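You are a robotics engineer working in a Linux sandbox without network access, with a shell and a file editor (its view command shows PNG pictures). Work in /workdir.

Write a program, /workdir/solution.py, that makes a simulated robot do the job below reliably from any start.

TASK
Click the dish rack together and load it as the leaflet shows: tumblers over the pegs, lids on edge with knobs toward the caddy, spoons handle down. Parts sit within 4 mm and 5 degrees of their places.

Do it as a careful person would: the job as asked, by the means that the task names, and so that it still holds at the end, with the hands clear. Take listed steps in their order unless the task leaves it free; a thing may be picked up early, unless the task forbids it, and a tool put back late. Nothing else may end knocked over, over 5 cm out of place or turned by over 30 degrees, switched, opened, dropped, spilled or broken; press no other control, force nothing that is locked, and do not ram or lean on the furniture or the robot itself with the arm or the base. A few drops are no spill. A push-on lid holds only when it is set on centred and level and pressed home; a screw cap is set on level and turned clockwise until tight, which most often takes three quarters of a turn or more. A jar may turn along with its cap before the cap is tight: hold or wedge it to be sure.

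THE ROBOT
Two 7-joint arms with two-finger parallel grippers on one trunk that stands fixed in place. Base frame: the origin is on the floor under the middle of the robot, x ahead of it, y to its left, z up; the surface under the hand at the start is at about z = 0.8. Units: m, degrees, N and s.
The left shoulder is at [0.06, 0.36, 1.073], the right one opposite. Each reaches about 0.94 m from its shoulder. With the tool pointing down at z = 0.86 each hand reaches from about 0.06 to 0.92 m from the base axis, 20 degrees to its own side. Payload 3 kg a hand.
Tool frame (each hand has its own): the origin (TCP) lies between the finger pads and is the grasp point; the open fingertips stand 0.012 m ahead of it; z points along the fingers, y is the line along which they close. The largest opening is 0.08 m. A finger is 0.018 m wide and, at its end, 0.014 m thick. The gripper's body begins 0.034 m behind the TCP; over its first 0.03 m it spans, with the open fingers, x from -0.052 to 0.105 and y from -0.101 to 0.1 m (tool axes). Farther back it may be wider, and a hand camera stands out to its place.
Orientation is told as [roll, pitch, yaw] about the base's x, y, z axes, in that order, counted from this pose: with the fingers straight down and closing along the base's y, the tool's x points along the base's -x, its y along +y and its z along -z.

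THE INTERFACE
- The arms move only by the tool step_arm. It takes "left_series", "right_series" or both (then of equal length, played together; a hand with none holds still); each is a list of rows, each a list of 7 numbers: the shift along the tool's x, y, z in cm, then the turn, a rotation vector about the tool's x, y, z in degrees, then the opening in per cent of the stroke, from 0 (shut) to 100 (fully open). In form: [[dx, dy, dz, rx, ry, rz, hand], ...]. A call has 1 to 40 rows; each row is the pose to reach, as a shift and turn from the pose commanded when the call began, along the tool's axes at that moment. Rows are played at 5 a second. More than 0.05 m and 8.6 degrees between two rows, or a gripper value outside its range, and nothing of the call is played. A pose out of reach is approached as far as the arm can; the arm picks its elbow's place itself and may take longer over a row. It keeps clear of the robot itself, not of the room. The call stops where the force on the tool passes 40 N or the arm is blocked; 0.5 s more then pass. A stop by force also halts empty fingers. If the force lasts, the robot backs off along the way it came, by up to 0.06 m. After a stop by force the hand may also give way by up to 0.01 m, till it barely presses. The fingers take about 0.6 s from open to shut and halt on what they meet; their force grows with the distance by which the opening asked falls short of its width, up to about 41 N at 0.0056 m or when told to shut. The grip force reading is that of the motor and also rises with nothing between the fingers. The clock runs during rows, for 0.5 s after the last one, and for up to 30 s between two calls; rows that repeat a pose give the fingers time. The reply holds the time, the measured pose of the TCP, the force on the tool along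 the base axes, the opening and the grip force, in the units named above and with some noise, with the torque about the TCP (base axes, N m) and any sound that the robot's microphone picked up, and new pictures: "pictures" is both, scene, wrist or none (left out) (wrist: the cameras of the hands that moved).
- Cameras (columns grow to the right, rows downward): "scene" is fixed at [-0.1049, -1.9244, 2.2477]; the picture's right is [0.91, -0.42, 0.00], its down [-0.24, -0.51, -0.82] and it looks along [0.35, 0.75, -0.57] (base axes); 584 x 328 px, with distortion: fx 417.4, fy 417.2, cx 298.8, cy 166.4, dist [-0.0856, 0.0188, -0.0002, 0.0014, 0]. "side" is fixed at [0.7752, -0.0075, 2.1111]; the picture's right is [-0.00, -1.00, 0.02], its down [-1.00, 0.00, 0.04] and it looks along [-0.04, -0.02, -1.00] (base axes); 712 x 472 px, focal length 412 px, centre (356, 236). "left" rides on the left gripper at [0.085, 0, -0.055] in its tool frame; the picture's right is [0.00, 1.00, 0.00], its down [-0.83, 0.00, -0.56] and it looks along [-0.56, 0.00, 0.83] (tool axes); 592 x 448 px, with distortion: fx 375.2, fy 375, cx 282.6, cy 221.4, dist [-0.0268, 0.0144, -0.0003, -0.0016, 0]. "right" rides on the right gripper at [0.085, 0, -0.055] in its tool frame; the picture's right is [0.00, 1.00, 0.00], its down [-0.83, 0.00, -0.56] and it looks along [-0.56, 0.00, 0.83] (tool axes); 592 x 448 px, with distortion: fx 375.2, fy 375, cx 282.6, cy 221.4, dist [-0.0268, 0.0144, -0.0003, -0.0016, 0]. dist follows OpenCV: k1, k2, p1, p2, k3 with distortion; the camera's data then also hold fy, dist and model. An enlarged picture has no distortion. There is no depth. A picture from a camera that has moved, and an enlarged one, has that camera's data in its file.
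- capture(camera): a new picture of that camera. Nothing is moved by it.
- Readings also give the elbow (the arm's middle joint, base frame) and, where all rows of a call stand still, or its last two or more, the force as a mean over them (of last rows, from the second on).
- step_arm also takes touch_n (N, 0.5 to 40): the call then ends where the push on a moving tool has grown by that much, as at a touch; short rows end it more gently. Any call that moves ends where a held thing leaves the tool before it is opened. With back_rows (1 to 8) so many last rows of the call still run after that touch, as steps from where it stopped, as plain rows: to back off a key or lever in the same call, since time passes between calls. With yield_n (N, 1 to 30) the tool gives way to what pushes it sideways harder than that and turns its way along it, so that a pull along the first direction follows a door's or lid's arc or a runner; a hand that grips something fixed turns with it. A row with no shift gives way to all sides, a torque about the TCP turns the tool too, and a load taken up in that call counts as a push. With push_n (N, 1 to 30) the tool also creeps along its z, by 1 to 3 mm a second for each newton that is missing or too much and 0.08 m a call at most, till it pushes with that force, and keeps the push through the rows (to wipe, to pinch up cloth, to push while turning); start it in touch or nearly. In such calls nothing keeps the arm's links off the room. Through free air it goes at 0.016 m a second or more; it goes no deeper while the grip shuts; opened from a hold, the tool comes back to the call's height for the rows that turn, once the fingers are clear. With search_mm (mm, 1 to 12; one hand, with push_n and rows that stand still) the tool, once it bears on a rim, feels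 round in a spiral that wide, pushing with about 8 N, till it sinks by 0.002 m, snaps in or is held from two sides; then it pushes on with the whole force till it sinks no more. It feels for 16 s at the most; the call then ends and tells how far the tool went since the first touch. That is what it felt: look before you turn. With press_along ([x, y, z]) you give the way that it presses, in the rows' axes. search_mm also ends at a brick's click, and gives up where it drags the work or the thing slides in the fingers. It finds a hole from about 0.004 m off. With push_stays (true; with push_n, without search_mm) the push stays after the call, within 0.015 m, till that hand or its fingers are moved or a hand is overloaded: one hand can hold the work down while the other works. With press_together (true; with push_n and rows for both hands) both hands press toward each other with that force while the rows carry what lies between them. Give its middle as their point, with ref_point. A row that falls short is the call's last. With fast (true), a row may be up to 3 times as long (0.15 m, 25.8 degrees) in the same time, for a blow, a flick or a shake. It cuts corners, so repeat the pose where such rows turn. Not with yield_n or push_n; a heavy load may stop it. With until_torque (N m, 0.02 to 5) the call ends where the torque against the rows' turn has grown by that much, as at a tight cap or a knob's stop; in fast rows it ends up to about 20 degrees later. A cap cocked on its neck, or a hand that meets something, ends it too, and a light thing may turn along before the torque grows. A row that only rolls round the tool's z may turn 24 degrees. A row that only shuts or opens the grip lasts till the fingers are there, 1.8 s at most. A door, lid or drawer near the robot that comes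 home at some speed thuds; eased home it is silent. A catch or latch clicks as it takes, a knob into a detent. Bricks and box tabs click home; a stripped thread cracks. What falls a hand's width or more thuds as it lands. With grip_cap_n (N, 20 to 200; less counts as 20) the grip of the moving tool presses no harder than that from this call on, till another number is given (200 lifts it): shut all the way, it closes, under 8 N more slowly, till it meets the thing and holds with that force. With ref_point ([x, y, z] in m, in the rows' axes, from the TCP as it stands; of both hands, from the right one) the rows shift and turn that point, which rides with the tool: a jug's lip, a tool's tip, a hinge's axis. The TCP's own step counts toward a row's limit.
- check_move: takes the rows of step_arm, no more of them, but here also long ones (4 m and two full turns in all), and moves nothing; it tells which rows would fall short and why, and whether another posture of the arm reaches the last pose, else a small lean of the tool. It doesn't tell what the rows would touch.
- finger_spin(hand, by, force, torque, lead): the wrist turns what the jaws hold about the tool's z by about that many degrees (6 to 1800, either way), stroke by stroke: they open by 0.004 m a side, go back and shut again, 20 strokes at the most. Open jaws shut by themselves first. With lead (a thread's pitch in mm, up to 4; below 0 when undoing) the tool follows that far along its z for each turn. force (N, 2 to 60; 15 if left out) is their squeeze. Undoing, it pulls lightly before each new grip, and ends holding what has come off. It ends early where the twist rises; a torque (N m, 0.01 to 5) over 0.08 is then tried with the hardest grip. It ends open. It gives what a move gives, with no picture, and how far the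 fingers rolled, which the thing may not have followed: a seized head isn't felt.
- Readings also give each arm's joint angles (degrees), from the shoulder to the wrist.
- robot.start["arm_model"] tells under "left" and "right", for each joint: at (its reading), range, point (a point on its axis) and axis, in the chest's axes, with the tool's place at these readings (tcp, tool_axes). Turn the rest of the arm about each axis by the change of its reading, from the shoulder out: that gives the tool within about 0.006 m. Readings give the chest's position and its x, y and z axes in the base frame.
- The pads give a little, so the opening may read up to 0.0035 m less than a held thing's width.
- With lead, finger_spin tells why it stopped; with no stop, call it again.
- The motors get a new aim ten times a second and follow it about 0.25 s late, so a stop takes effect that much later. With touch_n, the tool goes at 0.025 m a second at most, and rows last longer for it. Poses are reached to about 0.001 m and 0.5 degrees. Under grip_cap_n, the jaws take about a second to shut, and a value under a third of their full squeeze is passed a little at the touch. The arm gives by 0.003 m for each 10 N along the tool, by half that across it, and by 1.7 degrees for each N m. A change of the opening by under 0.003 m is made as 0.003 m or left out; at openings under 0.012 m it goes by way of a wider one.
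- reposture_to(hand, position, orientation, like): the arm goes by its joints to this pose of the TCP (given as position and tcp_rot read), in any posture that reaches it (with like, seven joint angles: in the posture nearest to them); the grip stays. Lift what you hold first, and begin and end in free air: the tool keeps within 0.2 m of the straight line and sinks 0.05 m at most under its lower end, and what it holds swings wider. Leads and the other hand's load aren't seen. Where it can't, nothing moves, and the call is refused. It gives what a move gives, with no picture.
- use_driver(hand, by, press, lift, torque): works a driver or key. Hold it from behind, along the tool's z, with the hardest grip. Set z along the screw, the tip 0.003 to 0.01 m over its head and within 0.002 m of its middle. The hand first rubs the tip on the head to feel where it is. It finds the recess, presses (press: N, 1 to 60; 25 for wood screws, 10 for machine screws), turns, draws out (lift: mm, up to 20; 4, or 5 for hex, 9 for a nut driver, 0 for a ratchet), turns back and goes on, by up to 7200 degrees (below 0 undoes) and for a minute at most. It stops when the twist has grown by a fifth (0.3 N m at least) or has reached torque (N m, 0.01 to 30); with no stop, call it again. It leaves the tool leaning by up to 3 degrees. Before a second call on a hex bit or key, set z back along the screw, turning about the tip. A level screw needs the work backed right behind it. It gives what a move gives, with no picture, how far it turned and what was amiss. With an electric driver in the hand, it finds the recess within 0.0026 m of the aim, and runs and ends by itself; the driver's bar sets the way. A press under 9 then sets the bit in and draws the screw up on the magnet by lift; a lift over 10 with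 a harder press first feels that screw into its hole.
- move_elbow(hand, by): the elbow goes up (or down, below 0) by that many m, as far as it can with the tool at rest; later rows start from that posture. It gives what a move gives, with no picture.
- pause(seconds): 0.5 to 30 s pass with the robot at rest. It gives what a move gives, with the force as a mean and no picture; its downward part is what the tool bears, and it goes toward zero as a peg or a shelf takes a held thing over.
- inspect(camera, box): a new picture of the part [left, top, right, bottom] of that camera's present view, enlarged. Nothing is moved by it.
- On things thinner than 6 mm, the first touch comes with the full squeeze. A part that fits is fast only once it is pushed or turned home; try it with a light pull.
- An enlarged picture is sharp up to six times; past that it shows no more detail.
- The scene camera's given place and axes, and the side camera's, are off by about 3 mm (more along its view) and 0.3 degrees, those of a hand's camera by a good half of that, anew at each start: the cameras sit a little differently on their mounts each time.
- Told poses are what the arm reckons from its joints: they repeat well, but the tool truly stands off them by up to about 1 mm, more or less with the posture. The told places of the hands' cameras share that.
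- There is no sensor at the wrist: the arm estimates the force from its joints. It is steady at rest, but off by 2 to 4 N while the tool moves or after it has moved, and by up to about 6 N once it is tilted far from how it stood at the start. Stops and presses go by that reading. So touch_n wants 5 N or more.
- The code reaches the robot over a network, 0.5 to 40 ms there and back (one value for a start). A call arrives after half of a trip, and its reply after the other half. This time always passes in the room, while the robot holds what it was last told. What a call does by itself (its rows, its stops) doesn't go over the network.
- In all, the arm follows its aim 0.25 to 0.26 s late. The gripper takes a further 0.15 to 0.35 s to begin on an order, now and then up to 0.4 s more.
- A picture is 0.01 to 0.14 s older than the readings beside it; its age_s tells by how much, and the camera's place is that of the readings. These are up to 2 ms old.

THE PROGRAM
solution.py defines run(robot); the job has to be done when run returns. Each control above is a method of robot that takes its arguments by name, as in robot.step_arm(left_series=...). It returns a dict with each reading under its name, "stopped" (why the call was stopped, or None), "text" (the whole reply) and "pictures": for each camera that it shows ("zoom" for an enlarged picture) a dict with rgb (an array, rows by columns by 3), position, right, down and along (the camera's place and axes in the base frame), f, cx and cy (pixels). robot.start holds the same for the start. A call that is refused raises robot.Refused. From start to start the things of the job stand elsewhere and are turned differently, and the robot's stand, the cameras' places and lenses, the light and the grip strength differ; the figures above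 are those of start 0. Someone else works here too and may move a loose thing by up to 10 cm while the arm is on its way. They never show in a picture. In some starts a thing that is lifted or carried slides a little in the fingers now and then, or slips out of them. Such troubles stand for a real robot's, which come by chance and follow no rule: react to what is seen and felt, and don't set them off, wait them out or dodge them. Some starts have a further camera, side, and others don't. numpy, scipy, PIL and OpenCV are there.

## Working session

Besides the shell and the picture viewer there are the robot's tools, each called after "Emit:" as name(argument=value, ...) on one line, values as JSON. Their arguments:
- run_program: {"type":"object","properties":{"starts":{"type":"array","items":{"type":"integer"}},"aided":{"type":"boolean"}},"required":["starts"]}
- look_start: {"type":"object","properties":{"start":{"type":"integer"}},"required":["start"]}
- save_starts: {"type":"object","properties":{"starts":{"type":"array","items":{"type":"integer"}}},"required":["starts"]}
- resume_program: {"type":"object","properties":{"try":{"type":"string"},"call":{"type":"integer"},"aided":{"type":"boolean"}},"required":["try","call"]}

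Start 0 reads:
time_s: 0.0
left_position: [0.6676, 0.1566, 1.142]
left_tcp_rot: [0.0, 0.0, 0.0]
left_force: [0.0, 0.0, 0.0]
left_torque: [0.0, 0.0, 0.0]
left_grip_width: 0.0801
left_grasp_force: 0.0
left_joint angles: [14.9, 14.7, 4.1, 88.7, -1.1, 76.6, 19.2]
left_elbow: [0.213, 0.3129, 1.3579]
right_position: [0.4805, -0.2479, 1.0864]
right_tcp_rot: [0.0, 0.0, -0.2]
right_force: [0.0, 0.0, 0.0]
right_torque: [0.0, 0.0, 0.0]
right_grip_width: 0.0801
right_grasp_force: 0.1
right_joint angles: [7.2, -20.3, 7.2, 137.7, 2.9, 62.4, 12.8]
right_elbow: [0.0261, -0.3541, 1.3981]
chest position: [-0.0001, 0.0001, 1.073]
chest axes: [[1.0, -0.0002, 0.0], [0.0002, 1.0, 0.0], [0.0, 0.0, 1.0]]
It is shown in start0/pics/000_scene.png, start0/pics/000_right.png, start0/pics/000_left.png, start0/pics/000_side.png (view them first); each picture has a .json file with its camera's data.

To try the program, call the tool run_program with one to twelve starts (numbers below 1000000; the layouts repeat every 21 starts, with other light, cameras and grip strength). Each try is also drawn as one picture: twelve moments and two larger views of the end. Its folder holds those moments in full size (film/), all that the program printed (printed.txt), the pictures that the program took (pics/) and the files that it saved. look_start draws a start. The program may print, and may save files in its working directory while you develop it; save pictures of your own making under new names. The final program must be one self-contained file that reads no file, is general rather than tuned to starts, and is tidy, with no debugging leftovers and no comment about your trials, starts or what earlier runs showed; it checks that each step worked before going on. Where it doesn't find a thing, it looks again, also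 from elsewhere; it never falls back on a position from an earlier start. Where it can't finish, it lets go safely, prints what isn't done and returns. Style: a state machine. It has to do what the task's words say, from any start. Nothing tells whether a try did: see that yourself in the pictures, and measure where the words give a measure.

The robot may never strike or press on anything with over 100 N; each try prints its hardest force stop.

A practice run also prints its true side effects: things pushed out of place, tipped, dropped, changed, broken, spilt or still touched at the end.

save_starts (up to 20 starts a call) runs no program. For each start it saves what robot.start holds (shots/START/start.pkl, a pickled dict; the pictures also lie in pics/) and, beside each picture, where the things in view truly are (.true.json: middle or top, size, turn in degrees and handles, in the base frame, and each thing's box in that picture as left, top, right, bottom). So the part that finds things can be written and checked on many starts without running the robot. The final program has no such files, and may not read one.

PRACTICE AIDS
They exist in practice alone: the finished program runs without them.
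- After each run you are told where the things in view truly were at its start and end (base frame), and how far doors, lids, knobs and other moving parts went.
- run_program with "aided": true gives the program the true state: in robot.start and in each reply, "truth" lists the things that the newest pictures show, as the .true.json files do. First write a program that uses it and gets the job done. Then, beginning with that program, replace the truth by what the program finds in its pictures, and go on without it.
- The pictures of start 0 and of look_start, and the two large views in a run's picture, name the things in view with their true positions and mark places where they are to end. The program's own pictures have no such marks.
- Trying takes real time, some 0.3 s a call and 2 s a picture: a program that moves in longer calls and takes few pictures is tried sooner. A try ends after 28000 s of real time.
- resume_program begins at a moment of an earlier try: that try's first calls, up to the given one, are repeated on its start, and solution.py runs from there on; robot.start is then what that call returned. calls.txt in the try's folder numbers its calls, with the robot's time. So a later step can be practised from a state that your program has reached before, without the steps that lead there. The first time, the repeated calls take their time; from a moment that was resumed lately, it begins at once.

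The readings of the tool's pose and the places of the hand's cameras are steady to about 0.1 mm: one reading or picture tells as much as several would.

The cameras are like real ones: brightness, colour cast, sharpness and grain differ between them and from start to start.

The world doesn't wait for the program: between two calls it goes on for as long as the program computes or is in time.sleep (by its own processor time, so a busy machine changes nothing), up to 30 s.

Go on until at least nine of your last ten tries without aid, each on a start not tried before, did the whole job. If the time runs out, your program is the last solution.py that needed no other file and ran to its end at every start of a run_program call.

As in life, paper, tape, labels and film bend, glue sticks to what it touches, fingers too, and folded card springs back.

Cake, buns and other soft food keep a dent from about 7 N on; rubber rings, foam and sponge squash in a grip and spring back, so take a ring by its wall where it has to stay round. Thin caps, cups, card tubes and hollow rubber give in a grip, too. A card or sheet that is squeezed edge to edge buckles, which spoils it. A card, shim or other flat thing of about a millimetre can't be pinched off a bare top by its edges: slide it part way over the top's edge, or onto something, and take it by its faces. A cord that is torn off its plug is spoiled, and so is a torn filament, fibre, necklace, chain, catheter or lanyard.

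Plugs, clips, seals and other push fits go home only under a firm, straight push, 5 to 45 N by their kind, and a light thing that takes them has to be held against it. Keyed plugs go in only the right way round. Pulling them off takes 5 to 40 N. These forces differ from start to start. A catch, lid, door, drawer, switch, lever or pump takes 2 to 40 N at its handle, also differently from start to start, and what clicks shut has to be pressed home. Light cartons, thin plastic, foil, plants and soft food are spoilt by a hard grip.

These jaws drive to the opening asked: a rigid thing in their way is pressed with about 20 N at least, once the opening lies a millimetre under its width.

```bash
cd /workdir; ls -laR . | head -50; for f in start0/pics/*.json; do echo $f; cat $f; echo; done; nproc; free -g; python3 -V; python3 -c "import cv2, scipy, numpy; print(cv2.__version__, scipy.__version__, numpy.__version__)"
```

```text
.:
total 16
drwxr-xr-x  4 agent agent 4096 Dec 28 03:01 .
drwxr-xr-x 22 root  root  4096 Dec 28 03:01 ..
drwxr-xr-x  2 agent agent 4096 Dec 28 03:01 pics
drwxr-xr-x  3 agent agent 4096 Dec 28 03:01 start0

./pics:
total 8
drwxr-xr-x 2 agent agent 4096 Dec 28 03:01 .
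drwxr-xr-x 4 agent agent 4096 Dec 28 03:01 ..

./start0:
total 12
drwxr-xr-x 3 agent agent 4096 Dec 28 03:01 .
drwxr-xr-x 4 agent agent 4096 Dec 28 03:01 ..
drwxr-xr-x 2 agent agent 4096 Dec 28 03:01 pics

./start0/pics:
total 1660
drwxr-xr-x 2 agent agent   4096 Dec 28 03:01 .
drwxr-xr-x 3 agent agent   4096 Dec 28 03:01 ..
-rw-r--r-- 1 agent agent    274 Jan  1  1970 000_left.json
-rw-r--r-- 1 agent agent 416866 Jan  1  1970 000_left.png
-rw-r--r-- 1 agent agent    276 Jan  1  1970 000_right.json
-rw-r--r-- 1 agent agent 372690 Jan  1  1970 000_right.png
-rw-r--r-- 1 agent agent    278 Jan  1  1970 000_scene.json
-rw-r--r-- 1 agent agent 304030 Jan  1  1970 000_scene.png
-rw-r--r-- 1 agent agent    202 Jan  1  1970 000_side.json
-rw-r--r-- 1 agent agent 576969 Jan  1  1970 000_side.png
start0/pics/000_left.json
{"position": [0.5813, 0.1566, 1.1972], "right": [0.0012, 1.0, 0.0001], "down": [0.8258, -0.0011, 0.564], "along": [0.564, -0.0006, -0.8258], "f": 375.2, "cx": 282.6, "cy": 221.4, "fy": 375.0, "dist": [-0.0268, 0.0144, -0.0003, -0.0016, 0], "model": "radial", "age_s": 0.043}
start0/pics/000_right.json
{"position": [0.3951, -0.248, 1.1409], "right": [0.0036, 1.0, 0.0008], "down": [0.8258, -0.0035, 0.5639], "along": [0.5639, -0.0014, -0.8259], "f": 375.2, "cx": 282.6, "cy": 221.4, "fy": 375.0, "dist": [-0.0268, 0.0144, -0.0003, -0.0016, 0], "model": "radial", "age_s": 0.038}
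start0/pics/000_scene.json
{"position": [-0.1049, -1.9244, 2.2477], "right": [0.906, -0.4233, 0.0], "down": [-0.2405, -0.5148, -0.8229], "along": [0.3483, 0.7455, -0.5682], "f": 417.4, "cx": 298.8, "cy": 166.4, "fy": 417.2, "dist": [-0.0856, 0.0188, -0.0002, 0.0014, 0], "model": "radial", "age_s": 0.094}
start0/pics/000_side.json
{"position": [0.7752, -0.0075, 2.1111], "right": [-0.0002, -0.9999, 0.0161], "down": [-0.9992, 0.0009, 0.0406], "along": [-0.0406, -0.0161, -0.999], "f": 411.9, "cx": 356.0, "cy": 236.0, "age_s": 0.046}
2
               total        used        free      shared  buff/cache   available
Mem:               3           0           3           0           0           3
Swap:              0           0           0
Python 3.13.15
4.12.0 1.16.1 2.3.5
```

View /workdir/start0/pics/000_scene.png

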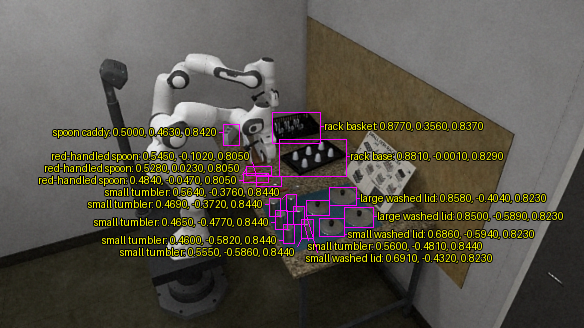

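View /workdir/start0/pics/000_side.png

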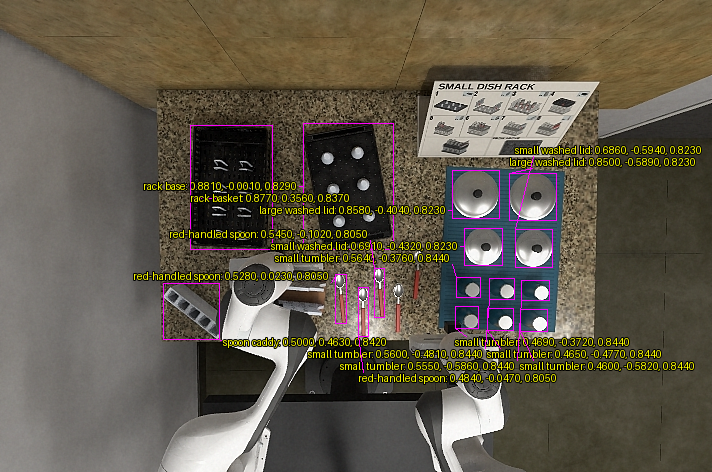

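View /workdir/start0/pics/000_left.png

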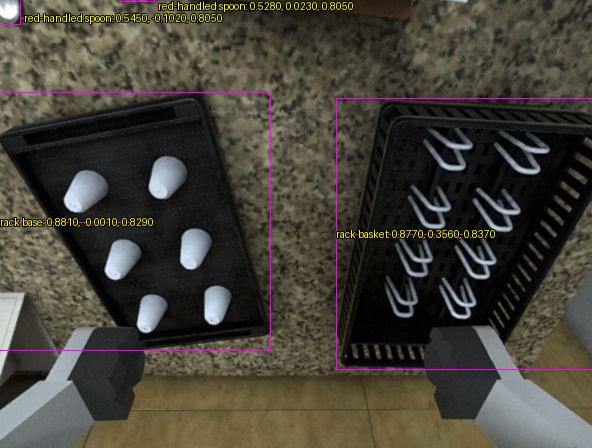

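View /workdir/start0/pics/000_right.png

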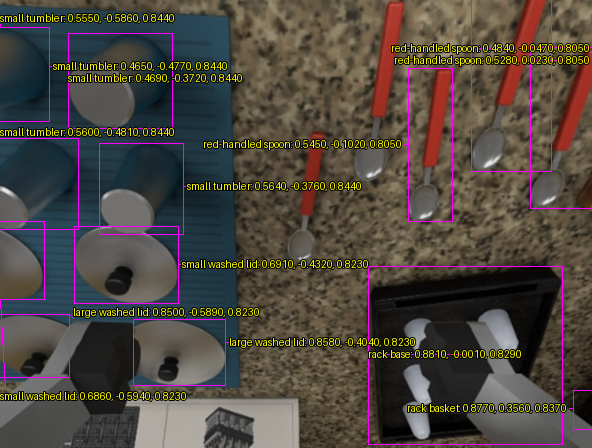

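Emit:
save_starts(starts=[0,1,2,3,4,5,6,7,8,9,10,11,12,13,14,15,16,17,18,19])

```text
shots/0: start.pkl, pics/000_scene.true.json, pics/000_right.true.json, pics/000_left.true.json, pics/000_side.true.json
shots/1: start.pkl, pics/000_scene.true.json, pics/000_right.true.json, pics/000_left.true.json, pics/000_side.true.json
shots/2: start.pkl, pics/000_scene.true.json, pics/000_right.true.json, pics/000_left.true.json, pics/000_side.true.json
shots/3: start.pkl, pics/000_scene.true.json, pics/000_right.true.json, pics/000_left.true.json, pics/000_side.true.json
shots/4: start.pkl, pics/000_scene.true.json, pics/000_right.true.json, pics/000_left.true.json, pics/000_side.true.json
shots/5: start.pkl, pics/000_scene.true.json, pics/000_right.true.json, pics/000_left.true.json, pics/000_side.true.json
shots/6: start.pkl, pics/000_scene.true.json, pics/000_right.true.json, pics/000_left.true.json, pics/000_side.true.json
shots/7: start.pkl, pics/000_scene.true.json, pics/000_right.true.json, pics/000_left.true.json, pics/000_side.true.json
shots/8: start.pkl, pics/000_scene.true.json, pics/000_right.true.json, pics/000_left.true.json, pics/000_side.true.json
shots/9: start.pkl, pics/000_scene.true.json, pics/000_right.true.json, pics/000_left.true.json, pics/000_side.true.json
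shots/10: start.pkl, pics/000_scene.true.json, pics/000_right.true.json, pics/000_left.true.json, pics/000_side.true.json
shots/11: start.pkl, pics/000_scene.true.json, pics/000_right.true.json, pics/000_left.true.json, pics/000_side.true.json
shots/12: start.pkl, pics/000_scene.true.json, pics/000_right.true.json, pics/000_left.true.json, pics/000_side.true.json
shots/13: start.pkl, pics/000_scene.true.json, pics/000_right.true.json, pics/000_left.true.json, pics/000_side.true.json
shots/14: start.pkl, pics/000_scene.true.json, pics/000_right.true.json, pics/000_left.true.json, pics/000_side.true.json
shots/15: start.pkl, pics/000_scene.true.json, pics/000_right.true.json, pics/000_left.true.json, pics/000_side.true.json
shots/16: start.pkl, pics/000_scene.true.json, pics/000_right.true.json, pics/000_left.true.json, pics/000_side.true.json
shots/17: start.pkl, pics/000_scene.true.json, pics/000_right.true.json, pics/000_left.true.json, pics/000_side.true.json
shots/18: start.pkl, pics/000_scene.true.json, pics/000_right.true.json, pics/000_left.true.json, pics/000_side.true.json
shots/19: start.pkl, pics/000_scene.true.json, pics/000_right.true.json, pics/000_left.true.json, pics/000_side.true.json
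```

Emit:
save_starts(starts=[20,21,22,42])

```text
shots/20: start.pkl, pics/000_scene.true.json, pics/000_right.true.json, pics/000_left.true.json, pics/000_side.true.json
shots/21: start.pkl, pics/000_scene.true.json, pics/000_right.true.json, pics/000_left.true.json, pics/000_side.true.json
shots/22: start.pkl, pics/000_scene.true.json, pics/000_right.true.json, pics/000_left.true.json, pics/000_side.true.json
shots/42: start.pkl, pics/000_scene.true.json, pics/000_right.true.json, pics/000_left.true.json, pics/000_side.true.json
```

```bash
cd /workdir; ls -R shots/0; cat shots/0/pics/000_side.true.json; echo; python3 -c "
import pickle
d=pickle.load(open('shots/0/start.pkl','rb'))
for k,v in d.items():
    if k=='pictures':
        for c,p in v.items(): print(c,{a:(b.shape if a=='rgb' else b) for a,b in p.items()})
    else: print(k,v)
"
```

```text
shots/0:
pics
start.pkl

shots/0/pics:
000_left.json
000_left.png
000_left.true.json
000_right.json
000_right.png
000_right.true.json
000_scene.json
000_scene.png
000_scene.true.json
000_side.json
000_side.png
000_side.true.json
{"time_s": 0.0, "things": [{"name": "rack base", "centre": [0.881, -0.001, 0.829], "size": [0.22, 0.36, 0.059], "yaw": -80.0, "tilt": 0, "foot_top_z": [0.8, 0.859], "box": [303, 123, 393, 249]}, {"name": "small tumbler", "centre": [0.469, -0.372, 0.844], "size": [0.058, 0.058, 0.08], "yaw": -93.0, "tilt": 180, "foot_top_z": [0.804, 0.884], "box": [455, 306, 478, 328]}, {"name": "small tumbler", "centre": [0.465, -0.477, 0.844], "size": [0.058, 0.058, 0.08], "yaw": -93.0, "tilt": 180, "foot_top_z": [0.804, 0.884], "box": [487, 308, 513, 330]}, {"name": "small tumbler", "centre": [0.46, -0.582, 0.844], "size": [0.058, 0.058, 0.08], "yaw": -93.0, "tilt": 180, "foot_top_z": [0.804, 0.884], "box":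 [520, 309, 547, 331]}, {"name": "small tumbler", "centre": [0.564, -0.376, 0.844], "size": [0.058, 0.058, 0.08], "yaw": -93.0, "tilt": 180, "foot_top_z": [0.804, 0.884], "box": [456, 277, 480, 297]}, {"name": "small tumbler", "centre": [0.56, -0.481, 0.844], "size": [0.058, 0.058, 0.08], "yaw": -93.0, "tilt": 180, "foot_top_z": [0.804, 0.884], "box": [489, 278, 514, 299]}, {"name": "small tumbler", "centre": [0.555, -0.586, 0.844], "size": [0.058, 0.058, 0.08], "yaw": -93.0, "tilt": 180, "foot_top_z": [0.804, 0.884], "box": [521, 280, 549, 300]}, {"name": "rack basket", "centre": [0.877, 0.356, 0.837], "size": [0.22, 0.36, 0.075], "yaw": -93.0, "tilt": 0, "foot_top_z": [0.8, 0.875], "box": [190, 125, 272, 249]}, {"name": "large washed lid", "centre": [0.858, -0.404, 0.823], "size": [0.15, 0.15, 0.038], "yaw": -93.0, "tilt": 0, "foot_top_z": [0.804, 0.842], "box": [452, 170, 499, 218]}, {"name": "large washed lid", "centre": [0.85, -0.589, 0.823], "size": [0.15, 0.15, 0.038], "yaw": -93.0, "tilt": 0, "foot_top_z": [0.804, 0.842], "box": [509, 173, 556, 220]}, {"name": "small washed lid", "centre": [0.691, -0.432, 0.823], "size": [0.12, 0.12, 0.038], "yaw": -83.0, "tilt": 0, "foot_top_z": [0.804, 0.842], "box": [464, 228, 502, 265]}, {"name": "small washed lid", "centre": [0.686, -0.594, 0.823], "size": [0.12, 0.12, 0.038], "yaw": 11.0, "tilt": 0, "foot_top_z": [0.804, 0.842], "box": [515, 229, 552, 267]}, {"name": "spoon caddy", "centre": [0.5, 0.463, 0.842], "size": [0.205, 0.037, 0.085], "yaw": 51.0, "tilt": 0, "foot_top_z": [0.8, 0.885], "box": [163, 283, 219, 339]}, {"name": "red-handled spoon", "centre": [0.528, 0.023, 0.805], "size": [0.031, 0.01, 0.158], "yaw": 96.0, "tilt": 90, "foot_top_z": [0.8, 0.81], "box": [335, 274, 346, 323]}, {"name": "red-handled spoon",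 "centre": [0.484, -0.047, 0.805], "size": [0.031, 0.01, 0.158], "yaw": 91.0, "tilt": 90, "foot_top_z": [0.8, 0.81], "box": [358, 287, 368, 336]}, {"name": "red-handled spoon", "centre": [0.545, -0.102, 0.805], "size": [0.031, 0.01, 0.158], "yaw": 94.0, "tilt": 90, "foot_top_z": [0.8, 0.81], "box": [374, 268, 384, 317]}]}
stopped None
text time_s: 0.0
left_position: [0.6676, 0.1566, 1.142]
left_tcp_rot: [0.0, 0.0, 0.0]
left_force: [0.0, 0.0, 0.0]
left_torque: [0.0, 0.0, 0.0]
left_grip_width: 0.0801
left_grasp_force: 0.0
left_joint angles: [14.9, 14.7, 4.1, 88.7, -1.1, 76.6, 19.2]
left_elbow: [0.213, 0.3129, 1.3579]
right_position: [0.4805, -0.2479, 1.0864]
right_tcp_rot: [0.0, 0.0, -0.2]
right_force: [0.0, 0.0, 0.0]
right_torque: [0.0, 0.0, 0.0]
right_grip_width: 0.0801
right_grasp_force: 0.1
right_joint angles: [7.2, -20.3, 7.2, 137.7, 2.9, 62.4, 12.8]
right_elbow: [0.0261, -0.3541, 1.3981]
chest position: [-0.0001, 0.0001, 1.073]
chest axes: [[1.0, -0.0002, 0.0], [0.0002, 1.0, 0.0], [0.0, 0.0, 1.0]]
time_s 0.0
left_position [0.6676, 0.1566, 1.142]
left_tcp_rot [0.0, 0.0, 0.0]
left_force [0.0, 0.0, 0.0]
left_torque [0.0, 0.0, 0.0]
left_grip_width 0.0801
left_grasp_force 0.0
left_joint angles [14.9, 14.7, 4.1, 88.7, -1.1, 76.6, 19.2]
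left_elbow [0.213, 0.3129, 1.3579]
right_position [0.4805, -0.2479, 1.0864]
right_tcp_rot [0.0, 0.0, -0.2]
right_force [0.0, 0.0, 0.0]
right_torque [0.0, 0.0, 0.0]
right_grip_width 0.0801
right_grasp_force 0.1
right_joint angles [7.2, -20.3, 7.2, 137.7, 2.9, 62.4, 12.8]
right_elbow [0.0261, -0.3541, 1.3981]
chest position [-0.0001, 0.0001, 1.073]
chest axes [[1.0, -0.0002, 0.0], [0.0002, 1.0, 0.0], [0.0, 0.0, 1.0]]
scene {'position': array([-0.1049, -1.9244,  2.2477]), 'right': array([ 0.906 , -0.4233,  0.    ]), 'down': array([-0.2405, -0.5148, -0.8229]), 'along': array([ 0.3483,  0.7455, -0.5682]), 'f': 417.4, 'cx': 298.8, 'cy': 166.4, 'fy': 417.2, 'dist': array([-0.0856,  0.0188, -0.0002,  0.0014,  0.    ]), 'model': 'radial', 'age_s': 0.094, 'rgb': (328, 584, 3)}
right {'position': array([ 0.3951, -0.248 ,  1.1409]), 'right': array([3.6e-03, 1.0e+00, 8.0e-04]), 'down': array([ 0.8258, -0.0035,  0.5639]), 'along': array([ 0.5639, -0.0014, -0.8259]), 'f': 375.2, 'cx': 282.6, 'cy': 221.4, 'fy': 375.0, 'dist': array([-0.0268,  0.0144, -0.0003, -0.0016,  0.    ]), 'model': 'radial', 'age_s': 0.038, 'rgb': (448, 592, 3)}
left {'position': array([0.5813, 0.1566, 1.1972]), 'right': array([1.2e-03, 1.0e+00, 1.0e-04]), 'down': array([ 0.8258, -0.0011,  0.564 ]), 'along': array([ 5.640e-01, -6.000e-04, -8.258e-01]), 'f': 375.2, 'cx': 282.6, 'cy': 221.4, 'fy': 375.0, 'dist': array([-0.0268,  0.0144, -0.0003, -0.0016,  0.    ]), 'model': 'radial', 'age_s': 0.043, 'rgb': (448, 592, 3)}
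side {'position': array([ 0.7752, -0.0075,  2.1111]), 'right': array([-2.000e-04, -9.999e-01,  1.610e-02]), 'down': array([-9.992e-01,  9.000e-04,  4.060e-02]), 'along': array([-0.0406, -0.0161, -0.999 ]), 'f': 411.9, 'cx': 356.0, 'cy': 236.0, 'age_s': 0.046, 'rgb': (472, 712, 3)}
arm_model {'left': {'at': [14.94, 14.73, 4.13, 88.71, -1.08, 76.57, 19.17], 'range': [[-164.0, 164.0], [-99.0, 99.0], [-164.0, 164.0], [6.0, 174.0], [-164.0, 164.0], [-33.0, 179.0], [-209.0, 119.0]], 'point': [[0.06, 0.36, 0.0], [0.06, 0.36, 0.0], [0.1376, 0.3393, 0.3056], [0.213, 0.313, 0.2847], [0.5844, 0.1855, 0.2759], [0.5844, 0.1855, 0.2759], [0.6675, 0.1566, 0.169]], 'axis': [[0.0, 0.0, -1.0], [0.2578, 0.9662, 0.0], [-0.2457, 0.0656, -0.9671], [0.3244, 0.9457, -0.0183], [-0.9188, 0.3196, 0.2318], [0.3286, 0.9445, 0.0001], [-0.0004, 0.0001, 1.0]], 'slides': [False, False, False, False, False, False, False], 'tcp': [0.6676, 0.1565, 0.069], 'tool_axes': [[-1.0, 0.0003, -0.0004], [0.0003, 1.0, -0.0001], [0.0004, -0.0001, -1.0]]}, 'right': {'at': [7.16, -20.32, 7.23, 137.75, 2.87, 62.42, 12.78], 'range': [[-164.0, 164.0], [-99.0, 99.0], [-164.0, 164.0], [6.0, 174.0], [-164.0, 164.0], [-33.0, 179.0], [-209.0, 119.0]], 'point': [[0.06, -0.36, 0.0], [0.06, -0.36, 0.0], [-0.0489, -0.3737, 0.2963], [0.026, -0.3538, 0.3248], [0.3945, -0.267, 0.2202], [0.3945, -0.267, 0.2202], [0.4804, -0.2477, 0.1133]], 'axis': [[0.0, 0.0, 1.0], [-0.1247, 0.9922, 0.0], [-0.3445, -0.0433, 0.9378], [-0.2408, 0.9696, -0.0437], [0.8651, 0.194, -0.4625], [-0.2185, 0.9758, 0.0007], [0.0003, 0.0008, -1.0]], 'slides': [False, False, False, False, False, False, False], 'tcp': [0.4804, -0.2476, 0.0133], 'tool_axes': [[-1.0, 0.0027, -0.0003], [0.0027, 1.0, 0.0008], [0.0003, 0.0008, -1.0]]}}
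```

```bash
cd /workdir; cat > summ.py <<'E'
import json,glob,pickle
for s in list(range(23))+[42]:
    th={}
    for f in glob.glob(f'shots/{s}/pics/*.true.json'):
        for t in json.load(open(f))['things']:
            th[(t['name'],tuple(t['centre']))]=t
    d=pickle.load(open(f'shots/{s}/start.pkl','rb'))
    print('== start',s,list(d['pictures']),d['left_position'],d['right_position'],d['chest position'])
    names=sorted(set(k[0] for k in th))
    for n in names:
        ts=[t for k,t in th.items() if k[0]==n]
        print('  ',n,ts[0]['size'],' '.join('(%.3f,%.3f,%.3f|%d,%d)'%(*t['centre'],t['yaw'],t['tilt']) for t in ts))
E
python3 summ.py
```

```text
== start 0 ['scene', 'right', 'left', 'side'] [0.6676, 0.1566, 1.142] [0.4805, -0.2479, 1.0864] [-0.0001, 0.0001, 1.073]
   large washed lid [0.15, 0.15, 0.038] (0.858,-0.404,0.823|-93,0) (0.850,-0.589,0.823|-93,0)
   rack base [0.22, 0.36, 0.059] (0.881,-0.001,0.829|-80,0)
   rack basket [0.22, 0.36, 0.075] (0.877,0.356,0.837|-93,0)
   red-handled spoon [0.031, 0.01, 0.158] (0.528,0.023,0.805|96,90) (0.484,-0.047,0.805|91,90) (0.545,-0.102,0.805|94,90)
   small tumbler [0.058, 0.058, 0.08] (0.469,-0.372,0.844|-93,180) (0.465,-0.477,0.844|-93,180) (0.460,-0.582,0.844|-93,180) (0.564,-0.376,0.844|-93,180) (0.560,-0.481,0.844|-93,180) (0.555,-0.586,0.844|-93,180)
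   small washed lid [0.12, 0.12, 0.038] (0.691,-0.432,0.823|-83,0) (0.686,-0.594,0.823|11,0)
   spoon caddy [0.205, 0.037, 0.085] (0.500,0.463,0.842|51,0)
== start 1 ['scene', 'right', 'left', 'side'] [0.5007, 0.1465, 1.0712] [0.4686, -0.2417, 1.1102] [0.0, -0.0001, 1.073]
   large washed lid [0.15, 0.15, 0.038] (0.859,-0.438,0.823|-91,0) (0.857,-0.623,0.823|-91,0)
   rack base [0.22, 0.36, 0.059] (0.874,-0.021,0.829|-97,0)
   rack basket [0.22, 0.36, 0.075] (0.831,0.325,0.837|-174,0)
   red-handled spoon [0.031, 0.01, 0.158] (0.518,0.041,0.805|89,90) (0.540,-0.039,0.805|82,90) (0.500,-0.111,0.805|95,90)
   small tumbler [0.058, 0.058, 0.08] (0.469,-0.418,0.844|-91,180) (0.468,-0.523,0.844|-91,180) (0.467,-0.628,0.844|-91,180) (0.564,-0.419,0.844|-91,180) (0.563,-0.524,0.844|-91,180) (0.562,-0.629,0.844|-91,180)
   small washed lid [0.12, 0.12, 0.038] (0.692,-0.324,0.822|110,3) (0.687,-0.606,0.823|-91,0)
   spoon caddy [0.205, 0.037, 0.085] (0.572,0.456,0.842|-94,0)
== start 2 ['scene', 'right', 'left', 'side'] [0.6263, 0.1695, 1.1116] [0.5089, -0.3472, 1.1444] [-0.0001, -0.0, 1.0731]
   large washed lid [0.15, 0.15, 0.038] (0.849,-0.391,0.823|-91,0) (0.846,-0.576,0.823|-91,0)
   rack base [0.22, 0.36, 0.059] (0.745,-0.072,0.829|171,0)
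   rack basket [0.22, 0.36, 0.075] (0.904,0.353,0.837|-160,0)
   red-handled spoon [0.031, 0.01, 0.158] (0.486,0.096,0.805|83,90) (0.512,0.024,0.805|95,90) (0.512,-0.044,0.805|89,90)
   small tumbler [0.058, 0.058, 0.08] (0.460,-0.369,0.844|-91,180) (0.458,-0.474,0.844|-91,180) (0.456,-0.579,0.844|-91,180) (0.555,-0.371,0.844|-91,180) (0.553,-0.476,0.844|-91,180) (0.551,-0.581,0.844|-91,180)
   small washed lid [0.12, 0.12, 0.038] (0.679,-0.393,0.823|-91,0) (0.684,-0.633,0.823|10,0)
   spoon caddy [0.205, 0.037, 0.085] (0.606,0.473,0.842|0,0)
== start 3 ['scene', 'right', 'left', 'side'] [0.3329, 0.0444, 1.1412] [0.5468, -0.3432, 1.1557] [0.0, -0.0001, 1.0732]
   large washed lid [0.15, 0.15, 0.038] (0.856,-0.430,0.823|-91,0) (0.851,-0.615,0.823|-91,0)
   rack base [0.22, 0.36, 0.059] (0.797,-0.098,0.829|-163,0)
   rack basket [0.22, 0.36, 0.075] (0.726,0.358,0.837|177,0)
   red-handled spoon [0.031, 0.01, 0.158] (0.500,0.044,0.805|92,90) (0.526,-0.021,0.805|100,90) (0.516,-0.099,0.805|99,90)
   small tumbler [0.058, 0.058, 0.08] (0.467,-0.405,0.844|-91,180) (0.464,-0.510,0.844|-91,180) (0.461,-0.615,0.844|-91,180) (0.562,-0.408,0.844|-91,180) (0.559,-0.513,0.844|-91,180) (0.556,-0.618,0.844|-91,180)
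   small washed lid [0.12, 0.12, 0.038] (0.686,-0.431,0.823|-91,0) (0.682,-0.596,0.823|-91,0)
   spoon caddy [0.205, 0.037, 0.085] (0.517,0.431,0.842|-63,0)
== start 4 ['scene', 'right', 'left', 'side'] [0.4055, 0.0643, 1.0836] [0.4272, -0.388, 1.1375] [0.0001, 0.0, 1.0732]
   large washed lid [0.15, 0.15, 0.038] (0.867,-0.480,0.823|-89,0) (0.872,-0.665,0.823|-89,0)
   rack base [0.22, 0.36, 0.059] (0.736,-0.169,0.829|-175,0)
   rack basket [0.22, 0.36, 0.075] (0.919,0.285,0.837|-25,0)
   red-handled spoon [0.031, 0.01, 0.158] (0.496,-0.016,0.805|103,90) (0.507,-0.089,0.805|91,90) (0.499,-0.152,0.805|83,90)
   small tumbler [0.058, 0.058, 0.08] (0.477,-0.473,0.844|-89,180) (0.480,-0.578,0.844|-89,180) (0.482,-0.683,0.844|-89,180) (0.572,-0.471,0.844|-89,180) (0.575,-0.576,0.844|-89,180) (0.577,-0.681,0.844|-89,180)
   small washed lid [0.12, 0.12, 0.038] (0.698,-0.489,0.823|-89,0) (0.712,-0.685,0.823|84,0)
   spoon caddy [0.205, 0.037, 0.085] (0.537,0.394,0.842|-158,0)
== start 5 ['scene', 'right', 'left', 'side'] [0.6558, 0.2071, 1.0989] [0.575, -0.3843, 1.0767] [-0.0, -0.0, 1.0732]
   large washed lid [0.15, 0.15, 0.038] (0.848,-0.325,0.822|7,3) (0.867,-0.663,0.823|-171,0)
   rack base [0.22, 0.36, 0.059] (0.813,-0.056,0.829|-79,0)
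   rack basket [0.22, 0.36, 0.075] (0.944,0.342,0.837|-57,0)
   red-handled spoon [0.031, 0.01, 0.158] (0.495,0.025,0.805|98,90) (0.520,-0.048,0.805|94,90) (0.507,-0.115,0.805|88,90)
   small tumbler [0.058, 0.058, 0.08] (0.463,-0.438,0.844|-87,180) (0.468,-0.543,0.844|-87,180) (0.473,-0.648,0.844|-87,180) (0.557,-0.433,0.844|-87,180) (0.563,-0.538,0.844|-87,180) (0.568,-0.643,0.844|-87,180)
   small washed lid [0.12, 0.12, 0.038] (0.683,-0.447,0.823|-87,0) (0.675,-0.626,0.823|-175,0)
   spoon caddy [0.205, 0.037, 0.085] (0.494,0.451,0.842|52,0)
== start 6 ['scene', 'right', 'left', 'side'] [0.5134, 0.108, 1.067] [0.5525, -0.4171, 1.0938] [-0.0001, -0.0002, 1.073]
   large washed lid [0.15, 0.15, 0.038] (0.846,-0.497,0.823|-91,0) (0.856,-0.678,0.823|84,0)
   rack base [0.22, 0.36, 0.059] (0.884,-0.117,0.829|109,0)
   rack basket [0.22, 0.36, 0.075] (0.906,0.239,0.837|75,0)
   red-handled spoon [0.031, 0.01, 0.158] (0.538,-0.071,0.805|94,90) (0.547,-0.143,0.805|85,90) (0.509,-0.210,0.805|89,90)
   small tumbler [0.058, 0.058, 0.08] (0.457,-0.474,0.844|-91,180) (0.455,-0.579,0.844|-91,180) (0.452,-0.684,0.844|-91,180) (0.552,-0.476,0.844|-91,180) (0.550,-0.581,0.844|-91,180) (0.547,-0.686,0.844|-91,180)
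   small washed lid [0.12, 0.12, 0.038] (0.676,-0.499,0.823|-91,0) (0.656,-0.693,0.823|-94,0)
   spoon caddy [0.205, 0.037, 0.085] (0.527,0.317,0.842|164,0)
== start 7 ['scene', 'right', 'left', 'side'] [0.6468, 0.1586, 1.1018] [0.5633, -0.4058, 1.1248] [0.0, 0.0001, 1.073]
   large washed lid [0.15, 0.15, 0.038] (0.860,-0.415,0.823|-88,0) (0.867,-0.600,0.823|-88,0)
   rack base [0.22, 0.36, 0.059] (0.881,-0.051,0.829|87,0)
   rack basket [0.22, 0.36, 0.075] (0.844,0.265,0.837|104,0)
   red-handled spoon [0.031, 0.01, 0.158] (0.512,0.030,0.805|90,90) (0.520,-0.027,0.805|84,90) (0.543,-0.098,0.805|100,90)
   small tumbler [0.058, 0.058, 0.08] (0.469,-0.415,0.844|-88,180) (0.473,-0.520,0.844|-88,180) (0.477,-0.625,0.844|-88,180) (0.564,-0.411,0.844|-88,180) (0.568,-0.516,0.844|-88,180) (0.572,-0.621,0.844|-88,180)
   small washed lid [0.12, 0.12, 0.038] (0.690,-0.427,0.823|-88,0) (0.696,-0.592,0.823|-88,0)
   spoon caddy [0.205, 0.037, 0.085] (0.506,0.419,0.842|-63,0)
== start 8 ['scene', 'right', 'left', 'side'] [0.6263, 0.1753, 1.0878] [0.4966, -0.3945, 1.1506] [0.0001, 0.0, 1.073]
   large washed lid [0.15, 0.15, 0.038] (0.855,-0.404,0.823|-92,0) (0.850,-0.589,0.823|-92,0)
   rack base [0.22, 0.36, 0.059] (0.726,-0.098,0.829|-180,0)
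   rack basket [0.22, 0.36, 0.075] (0.814,0.363,0.837|162,0)
   red-handled spoon [0.031, 0.01, 0.158] (0.509,0.036,0.805|82,90) (0.509,-0.032,0.805|94,90) (0.504,-0.105,0.805|93,90)
   small tumbler [0.058, 0.058, 0.08] (0.466,-0.378,0.844|-92,180) (0.463,-0.483,0.844|-92,180) (0.460,-0.588,0.844|-92,180) (0.561,-0.380,0.844|-92,180) (0.558,-0.485,0.844|-92,180) (0.555,-0.590,0.844|-92,180)
   small washed lid [0.12, 0.12, 0.038] (0.697,-0.370,0.823|-7,0) (0.680,-0.569,0.823|-92,0)
   spoon caddy [0.205, 0.037, 0.085] (0.565,0.466,0.842|-66,0)
== start 9 ['scene', 'right', 'left', 'side'] [0.533, 0.1357, 1.125] [0.4707, -0.2329, 1.1006] [0.0003, 0.0001, 1.073]
   large washed lid [0.15, 0.15, 0.038] (0.862,-0.407,0.823|-88,0) (0.869,-0.666,0.823|-179,0)
   rack base [0.22, 0.36, 0.059] (0.801,-0.079,0.829|174,0)
   rack basket [0.22, 0.36, 0.075] (0.890,0.345,0.837|-179,0)
   red-handled spoon [0.031, 0.01, 0.158] (0.562,0.023,0.805|82,90) (0.520,-0.039,0.805|88,90) (0.491,-0.099,0.805|86,90)
   small tumbler [0.058, 0.058, 0.08] (0.472,-0.402,0.844|-88,180) (0.474,-0.507,0.844|-88,180) (0.477,-0.612,0.844|-88,180) (0.567,-0.400,0.844|-88,180) (0.569,-0.505,0.844|-88,180) (0.572,-0.610,0.844|-88,180)
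   small washed lid [0.12, 0.12, 0.038] (0.692,-0.381,0.823|-178,0) (0.696,-0.581,0.823|-88,0)
   spoon caddy [0.205, 0.037, 0.085] (0.593,0.481,0.842|-138,0)
== start 10 ['scene', 'right', 'left', 'side'] [0.6649, 0.1605, 1.1488] [0.5506, -0.3145, 1.1173] [-0.0001, -0.0001, 1.0729]
   large washed lid [0.15, 0.15, 0.038] (0.861,-0.334,0.822|-86,2) (0.842,-0.637,0.823|-90,0)
   rack base [0.22, 0.36, 0.059] (0.833,-0.039,0.829|-104,0)
   rack basket [0.22, 0.36, 0.075] (0.845,0.350,0.837|-176,0)
   red-handled spoon [0.031, 0.01, 0.158] (0.508,0.029,0.805|94,90) (0.523,-0.045,0.805|95,90) (0.525,-0.110,0.805|85,90)
   small tumbler [0.058, 0.058, 0.08] (0.450,-0.440,0.844|-90,180) (0.451,-0.545,0.844|-90,180) (0.452,-0.650,0.844|-90,180) (0.545,-0.440,0.844|-90,180) (0.546,-0.545,0.844|-90,180) (0.547,-0.650,0.844|-90,180)
   small washed lid [0.12, 0.12, 0.038] (0.700,-0.361,0.823|1,0) (0.672,-0.624,0.823|-90,0)
   spoon caddy [0.205, 0.037, 0.085] (0.543,0.402,0.842|81,0)
== start 11 ['scene', 'right', 'left', 'side'] [0.4783, 0.0824, 1.061] [0.4319, -0.3404, 1.0719] [0.0001, 0.0, 1.0731]
   large washed lid [0.15, 0.15, 0.038] (0.860,-0.469,0.823|-88,0) (0.866,-0.654,0.823|-88,0)
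   rack base [0.22, 0.36, 0.059] (0.785,-0.135,0.829|-172,0)
   rack basket [0.22, 0.36, 0.075] (0.899,0.313,0.837|-84,0)
   red-handled spoon [0.031, 0.01, 0.158] (0.525,-0.017,0.805|101,90) (0.485,-0.098,0.805|87,90) (0.533,-0.154,0.805|89,90)
   small tumbler [0.058, 0.058, 0.08] (0.470,-0.467,0.844|-88,180) (0.473,-0.572,0.844|-88,180) (0.477,-0.677,0.844|-88,180) (0.565,-0.464,0.844|-88,180) (0.568,-0.569,0.844|-88,180) (0.572,-0.674,0.844|-88,180)
   small washed lid [0.12, 0.12, 0.038] (0.687,-0.450,0.823|70,0) (0.689,-0.623,0.823|-102,0)
   spoon caddy [0.205, 0.037, 0.085] (0.576,0.383,0.842|-151,0)
== start 12 ['scene', 'right', 'left', 'side'] [0.6521, 0.2134, 1.1082] [0.628, -0.2969, 1.1315] [0.0001, 0.0, 1.073]
   large washed lid [0.15, 0.15, 0.038] (0.861,-0.354,0.823|-88,0) (0.866,-0.539,0.823|-88,0)
   rack base [0.22, 0.36, 0.059] (0.738,-0.050,0.829|180,0)
   rack basket [0.22, 0.36, 0.075] (0.907,0.381,0.837|-170,0)
   red-handled spoon [0.031, 0.01, 0.158] (0.519,0.115,0.805|99,90) (0.520,0.026,0.805|84,90) (0.496,-0.057,0.805|92,90)
   small tumbler [0.058, 0.058, 0.08] (0.470,-0.350,0.844|-88,180) (0.473,-0.455,0.844|-88,180) (0.476,-0.560,0.844|-88,180) (0.565,-0.347,0.844|-88,180) (0.568,-0.452,0.844|-88,180) (0.571,-0.557,0.844|-88,180)
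   small washed lid [0.12, 0.12, 0.038] (0.691,-0.364,0.823|-88,0) (0.699,-0.605,0.823|93,0)
   spoon caddy [0.205, 0.037, 0.085] (0.550,0.454,0.842|-19,0)
== start 13 ['scene', 'right', 'left', 'side'] [0.5548, 0.1701, 1.1354] [0.4692, -0.2806, 1.122] [-0.0001, 0.0, 1.0731]
   large washed lid [0.15, 0.15, 0.038] (0.843,-0.327,0.823|-88,0) (0.868,-0.585,0.823|180,0)
   rack base [0.22, 0.36, 0.059] (0.756,-0.013,0.829|6,0)
   rack basket [0.22, 0.36, 0.075] (0.924,0.425,0.837|-44,0)
   red-handled spoon [0.031, 0.01, 0.158] (0.522,0.148,0.805|90,90) (0.505,0.091,0.805|83,90) (0.495,0.024,0.805|94,90)
   small tumbler [0.058, 0.058, 0.08] (0.453,-0.325,0.844|-88,180) (0.456,-0.430,0.844|-88,180) (0.459,-0.535,0.844|-88,180) (0.548,-0.322,0.844|-88,180) (0.551,-0.427,0.844|-88,180) (0.554,-0.532,0.844|-88,180)
   small washed lid [0.12, 0.12, 0.038] (0.673,-0.338,0.823|-88,0) (0.679,-0.503,0.823|-88,0)
   spoon caddy [0.205, 0.037, 0.085] (0.424,0.364,0.842|93,0)
== start 14 ['scene', 'right', 'left', 'side'] [0.5372, 0.0245, 1.0698] [0.4803, -0.4353, 1.0558] [-0.0001, 0.0, 1.0729]
   large washed lid [0.15, 0.15, 0.038] (0.850,-0.490,0.823|-180,0) (0.856,-0.706,0.823|178,0)
   rack base [0.22, 0.36, 0.059] (0.807,-0.172,0.829|-7,0)
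   rack basket [0.22, 0.36, 0.075] (0.868,0.289,0.837|-166,0)
   red-handled spoon [0.031, 0.01, 0.158] (0.488,-0.022,0.805|82,90) (0.534,-0.089,0.805|87,90) (0.553,-0.149,0.805|94,90)
   small tumbler [0.058, 0.058, 0.08] (0.468,-0.446,0.844|-91,180) (0.467,-0.550,0.844|-91,180) (0.465,-0.655,0.844|-91,180) (0.563,-0.447,0.844|-91,180) (0.562,-0.552,0.844|-91,180) (0.560,-0.657,0.844|-91,180)
   small washed lid [0.12, 0.12, 0.038] (0.689,-0.489,0.823|93,0) (0.693,-0.753,0.823|-96,4)
   spoon caddy [0.205, 0.037, 0.085] (0.547,0.390,0.842|-179,0)
== start 15 ['scene', 'right', 'left', 'side'] [0.6455, 0.0174, 1.0588] [0.4652, -0.3778, 1.0513] [-0.0001, -0.0, 1.0732]
   large washed lid [0.15, 0.15, 0.038] (0.846,-0.506,0.823|-87,0) (0.856,-0.690,0.823|-87,0)
   rack base [0.22, 0.36, 0.059] (0.775,-0.187,0.829|-3,0)
   rack basket [0.22, 0.36, 0.075] (0.839,0.212,0.837|66,0)
   red-handled spoon [0.031, 0.01, 0.158] (0.497,-0.079,0.805|83,90) (0.508,-0.149,0.805|87,90) (0.512,-0.200,0.805|90,90)
   small tumbler [0.058, 0.058, 0.08] (0.456,-0.512,0.844|-87,180) (0.461,-0.617,0.844|-87,180) (0.467,-0.722,0.844|-87,180) (0.551,-0.507,0.844|-87,180) (0.556,-0.612,0.844|-87,180) (0.562,-0.716,0.844|-87,180)
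   small washed lid [0.12, 0.12, 0.038] (0.676,-0.520,0.823|-87,0) (0.685,-0.759,0.823|116,0)
   spoon caddy [0.205, 0.037, 0.085] (0.517,0.322,0.842|-88,0)
== start 16 ['scene', 'right', 'left', 'side'] [0.5529, 0.1474, 1.1246] [0.5648, -0.4077, 1.1024] [-0.0, -0.0001, 1.0729]
   large washed lid [0.15, 0.15, 0.038] (0.852,-0.416,0.823|-90,0) (0.853,-0.601,0.823|-90,0)
   rack base [0.22, 0.36, 0.059] (0.757,-0.117,0.829|-177,0)
   rack basket [0.22, 0.36, 0.075] (0.906,0.289,0.837|-4,0)
   red-handled spoon [0.031, 0.01, 0.158] (0.492,0.055,0.805|88,90) (0.483,-0.016,0.805|90,90) (0.536,-0.071,0.805|85,90)
   small tumbler [0.058, 0.058, 0.08] (0.461,-0.404,0.844|-90,180) (0.462,-0.509,0.844|-90,180) (0.463,-0.614,0.844|-90,180) (0.556,-0.404,0.844|-90,180) (0.557,-0.509,0.844|-90,180) (0.558,-0.614,0.844|-90,180)
   small washed lid [0.12, 0.12, 0.038] (0.682,-0.423,0.823|-90,0) (0.683,-0.588,0.823|-90,0)
   spoon caddy [0.205, 0.037, 0.085] (0.667,0.406,0.842|-75,0)
== start 17 ['scene', 'right', 'left', 'side'] [0.6315, 0.1103, 1.1165] [0.586, -0.3123, 1.1399] [-0.0, 0.0001, 1.073]
   large washed lid [0.15, 0.15, 0.038] (0.858,-0.420,0.823|-93,0) (0.850,-0.605,0.823|-93,0)
   rack base [0.22, 0.36, 0.059] (0.731,-0.092,0.829|178,0)
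   rack basket [0.22, 0.36, 0.075] (0.869,0.246,0.837|-96,0)
   red-handled spoon [0.031, 0.01, 0.158] (0.490,0.030,0.805|78,90) (0.511,-0.048,0.805|90,90) (0.501,-0.104,0.805|85,90)
   small tumbler [0.058, 0.058, 0.08] (0.470,-0.387,0.844|-93,180) (0.465,-0.492,0.844|-93,180) (0.460,-0.597,0.844|-93,180) (0.564,-0.392,0.844|-93,180) (0.560,-0.497,0.844|-93,180) (0.555,-0.601,0.844|-93,180)
   small washed lid [0.12, 0.12, 0.038] (0.688,-0.417,0.823|-93,0) (0.681,-0.582,0.823|-93,0)
   spoon caddy [0.205, 0.037, 0.085] (0.561,0.446,0.842|-138,0)
== start 18 ['scene', 'right', 'left', 'side'] [0.5732, 0.1337, 1.1057] [0.4659, -0.2606, 1.0986] [-0.0, -0.0001, 1.073]
   large washed lid [0.15, 0.15, 0.038] (0.854,-0.421,0.823|-89,0) (0.865,-0.691,0.823|-168,0)
   rack base [0.22, 0.36, 0.059] (0.803,-0.114,0.829|6,0)
   rack basket [0.22, 0.36, 0.075] (0.888,0.323,0.837|28,0)
   red-handled spoon [0.031, 0.01, 0.158] (0.516,0.027,0.805|80,90) (0.564,-0.043,0.805|91,90) (0.522,-0.108,0.805|88,90)
   small tumbler [0.058, 0.058, 0.08] (0.464,-0.414,0.844|-89,180) (0.466,-0.519,0.844|-89,180) (0.468,-0.624,0.844|-89,180) (0.559,-0.412,0.844|-89,180) (0.561,-0.517,0.844|-89,180) (0.563,-0.622,0.844|-89,180)
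   small washed lid [0.12, 0.12, 0.038] (0.684,-0.430,0.823|-89,0) (0.692,-0.628,0.823|4,0)
   spoon caddy [0.205, 0.037, 0.085] (0.534,0.403,0.842|-12,0)
== start 19 ['scene', 'right', 'left', 'side'] [0.6026, 0.2364, 1.0986] [0.4934, -0.2206, 1.1306] [-0.0002, -0.0001, 1.0727]
   large washed lid [0.15, 0.15, 0.038] (0.889,-0.373,0.823|-90,0) (0.889,-0.558,0.823|-90,0)
   rack base [0.22, 0.36, 0.059] (0.797,-0.067,0.829|178,0)
   rack basket [0.22, 0.36, 0.075] (0.864,0.330,0.837|178,0)
   red-handled spoon [0.031, 0.01, 0.158] (0.555,0.074,0.805|94,90) (0.565,0.013,0.805|91,90) (0.580,-0.052,0.805|86,90)
   small tumbler [0.058, 0.058, 0.08] (0.499,-0.357,0.844|-90,180) (0.499,-0.462,0.844|-90,180) (0.499,-0.567,0.844|-90,180) (0.594,-0.357,0.844|-90,180) (0.594,-0.462,0.844|-90,180) (0.594,-0.567,0.844|-90,180)
   small washed lid [0.12, 0.12, 0.038] (0.719,-0.378,0.823|-90,0) (0.719,-0.543,0.823|-90,0)
   spoon caddy [0.205, 0.037, 0.085] (0.584,0.486,0.842|-175,0)
== start 20 ['scene', 'right', 'left', 'side'] [0.6583, 0.1289, 1.0664] [0.5182, -0.4, 1.052] [0.0002, -0.0001, 1.0728]
   large washed lid [0.15, 0.15, 0.038] (0.863,-0.410,0.823|-90,0) (0.844,-0.681,0.823|86,0)
   rack base [0.22, 0.36, 0.059] (0.781,-0.106,0.829|176,0)
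   rack basket [0.22, 0.36, 0.075] (0.907,0.325,0.837|-129,0)
   red-handled spoon [0.031, 0.01, 0.158] (0.537,0.036,0.805|85,90) (0.541,-0.034,0.805|84,90) (0.519,-0.114,0.805|88,90)
   small tumbler [0.058, 0.058, 0.08] (0.473,-0.395,0.844|-90,180) (0.473,-0.500,0.844|-90,180) (0.473,-0.605,0.844|-90,180) (0.568,-0.395,0.844|-90,180) (0.568,-0.500,0.844|-90,180) (0.568,-0.605,0.844|-90,180)
   small washed lid [0.12, 0.12, 0.038] (0.693,-0.415,0.823|-90,0) (0.682,-0.595,0.823|175,0)
   spoon caddy [0.205, 0.037, 0.085] (0.525,0.457,0.842|-51,0)
== start 21 ['scene', 'right', 'left', 'side'] [0.5043, 0.1782, 1.1131] [0.5166, -0.2734, 1.1362] [0.0, 0.0, 1.073]
   large washed lid [0.15, 0.15, 0.038] (0.859,-0.404,0.823|-93,0) (0.850,-0.589,0.823|-93,0)
   rack base [0.22, 0.36, 0.059] (0.881,0.000,0.829|-80,0)
   rack basket [0.22, 0.36, 0.075] (0.877,0.356,0.837|-93,0)
   red-handled spoon [0.031, 0.01, 0.158] (0.528,0.023,0.805|96,90) (0.484,-0.047,0.805|91,90) (0.545,-0.102,0.805|94,90)
   small tumbler [0.058, 0.058, 0.08] (0.470,-0.372,0.844|-93,180) (0.465,-0.477,0.844|-93,180) (0.460,-0.581,0.844|-93,180) (0.564,-0.376,0.844|-93,180) (0.560,-0.481,0.844|-93,180) (0.555,-0.586,0.844|-93,180)
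   small washed lid [0.12, 0.12, 0.038] (0.691,-0.431,0.823|-83,0) (0.686,-0.593,0.823|11,0)
   spoon caddy [0.205, 0.037, 0.085] (0.500,0.463,0.842|51,0)
== start 22 ['scene', 'right', 'left', 'side'] [0.6398, 0.2132, 1.0649] [0.4951, -0.2357, 1.1063] [-0.0, 0.0002, 1.073]
   large washed lid [0.15, 0.15, 0.038] (0.859,-0.438,0.823|-91,0) (0.857,-0.623,0.823|-91,0)
   rack base [0.22, 0.36, 0.059] (0.874,-0.021,0.829|-97,0)
   rack basket [0.22, 0.36, 0.075] (0.831,0.325,0.837|-174,0)
   red-handled spoon [0.031, 0.01, 0.158] (0.518,0.041,0.805|89,90) (0.540,-0.039,0.805|82,90) (0.500,-0.111,0.805|95,90)
   small tumbler [0.058, 0.058, 0.08] (0.469,-0.418,0.844|-91,180) (0.468,-0.523,0.844|-91,180) (0.467,-0.628,0.844|-91,180) (0.564,-0.419,0.844|-91,180) (0.563,-0.524,0.844|-91,180) (0.562,-0.629,0.844|-91,180)
   small washed lid [0.12, 0.12, 0.038] (0.692,-0.324,0.822|110,3) (0.687,-0.606,0.823|-91,0)
   spoon caddy [0.205, 0.037, 0.085] (0.572,0.456,0.842|-94,0)
== start 42 ['scene', 'right', 'left', 'side'] [0.5376, 0.1294, 1.0594] [0.5688, -0.3333, 1.1432] [0.0001, 0.0001, 1.0731]
   large washed lid [0.15, 0.15, 0.038] (0.859,-0.404,0.823|-93,0) (0.850,-0.589,0.823|-93,0)
   rack base [0.22, 0.36, 0.059] (0.881,0.000,0.829|-80,0)
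   rack basket [0.22, 0.36, 0.075] (0.877,0.356,0.837|-93,0)
   red-handled spoon [0.031, 0.01, 0.158] (0.528,0.023,0.805|96,90) (0.484,-0.047,0.805|91,90) (0.545,-0.102,0.805|94,90)
   small tumbler [0.058, 0.058, 0.08] (0.470,-0.372,0.844|-93,180) (0.465,-0.477,0.844|-93,180) (0.460,-0.581,0.844|-93,180) (0.564,-0.376,0.844|-93,180) (0.560,-0.481,0.844|-93,180) (0.555,-0.586,0.844|-93,180)
   small washed lid [0.12, 0.12, 0.038] (0.691,-0.431,0.823|-83,0) (0.686,-0.593,0.823|11,0)
   spoon caddy [0.205, 0.037, 0.085] (0.500,0.463,0.842|51,0)
```

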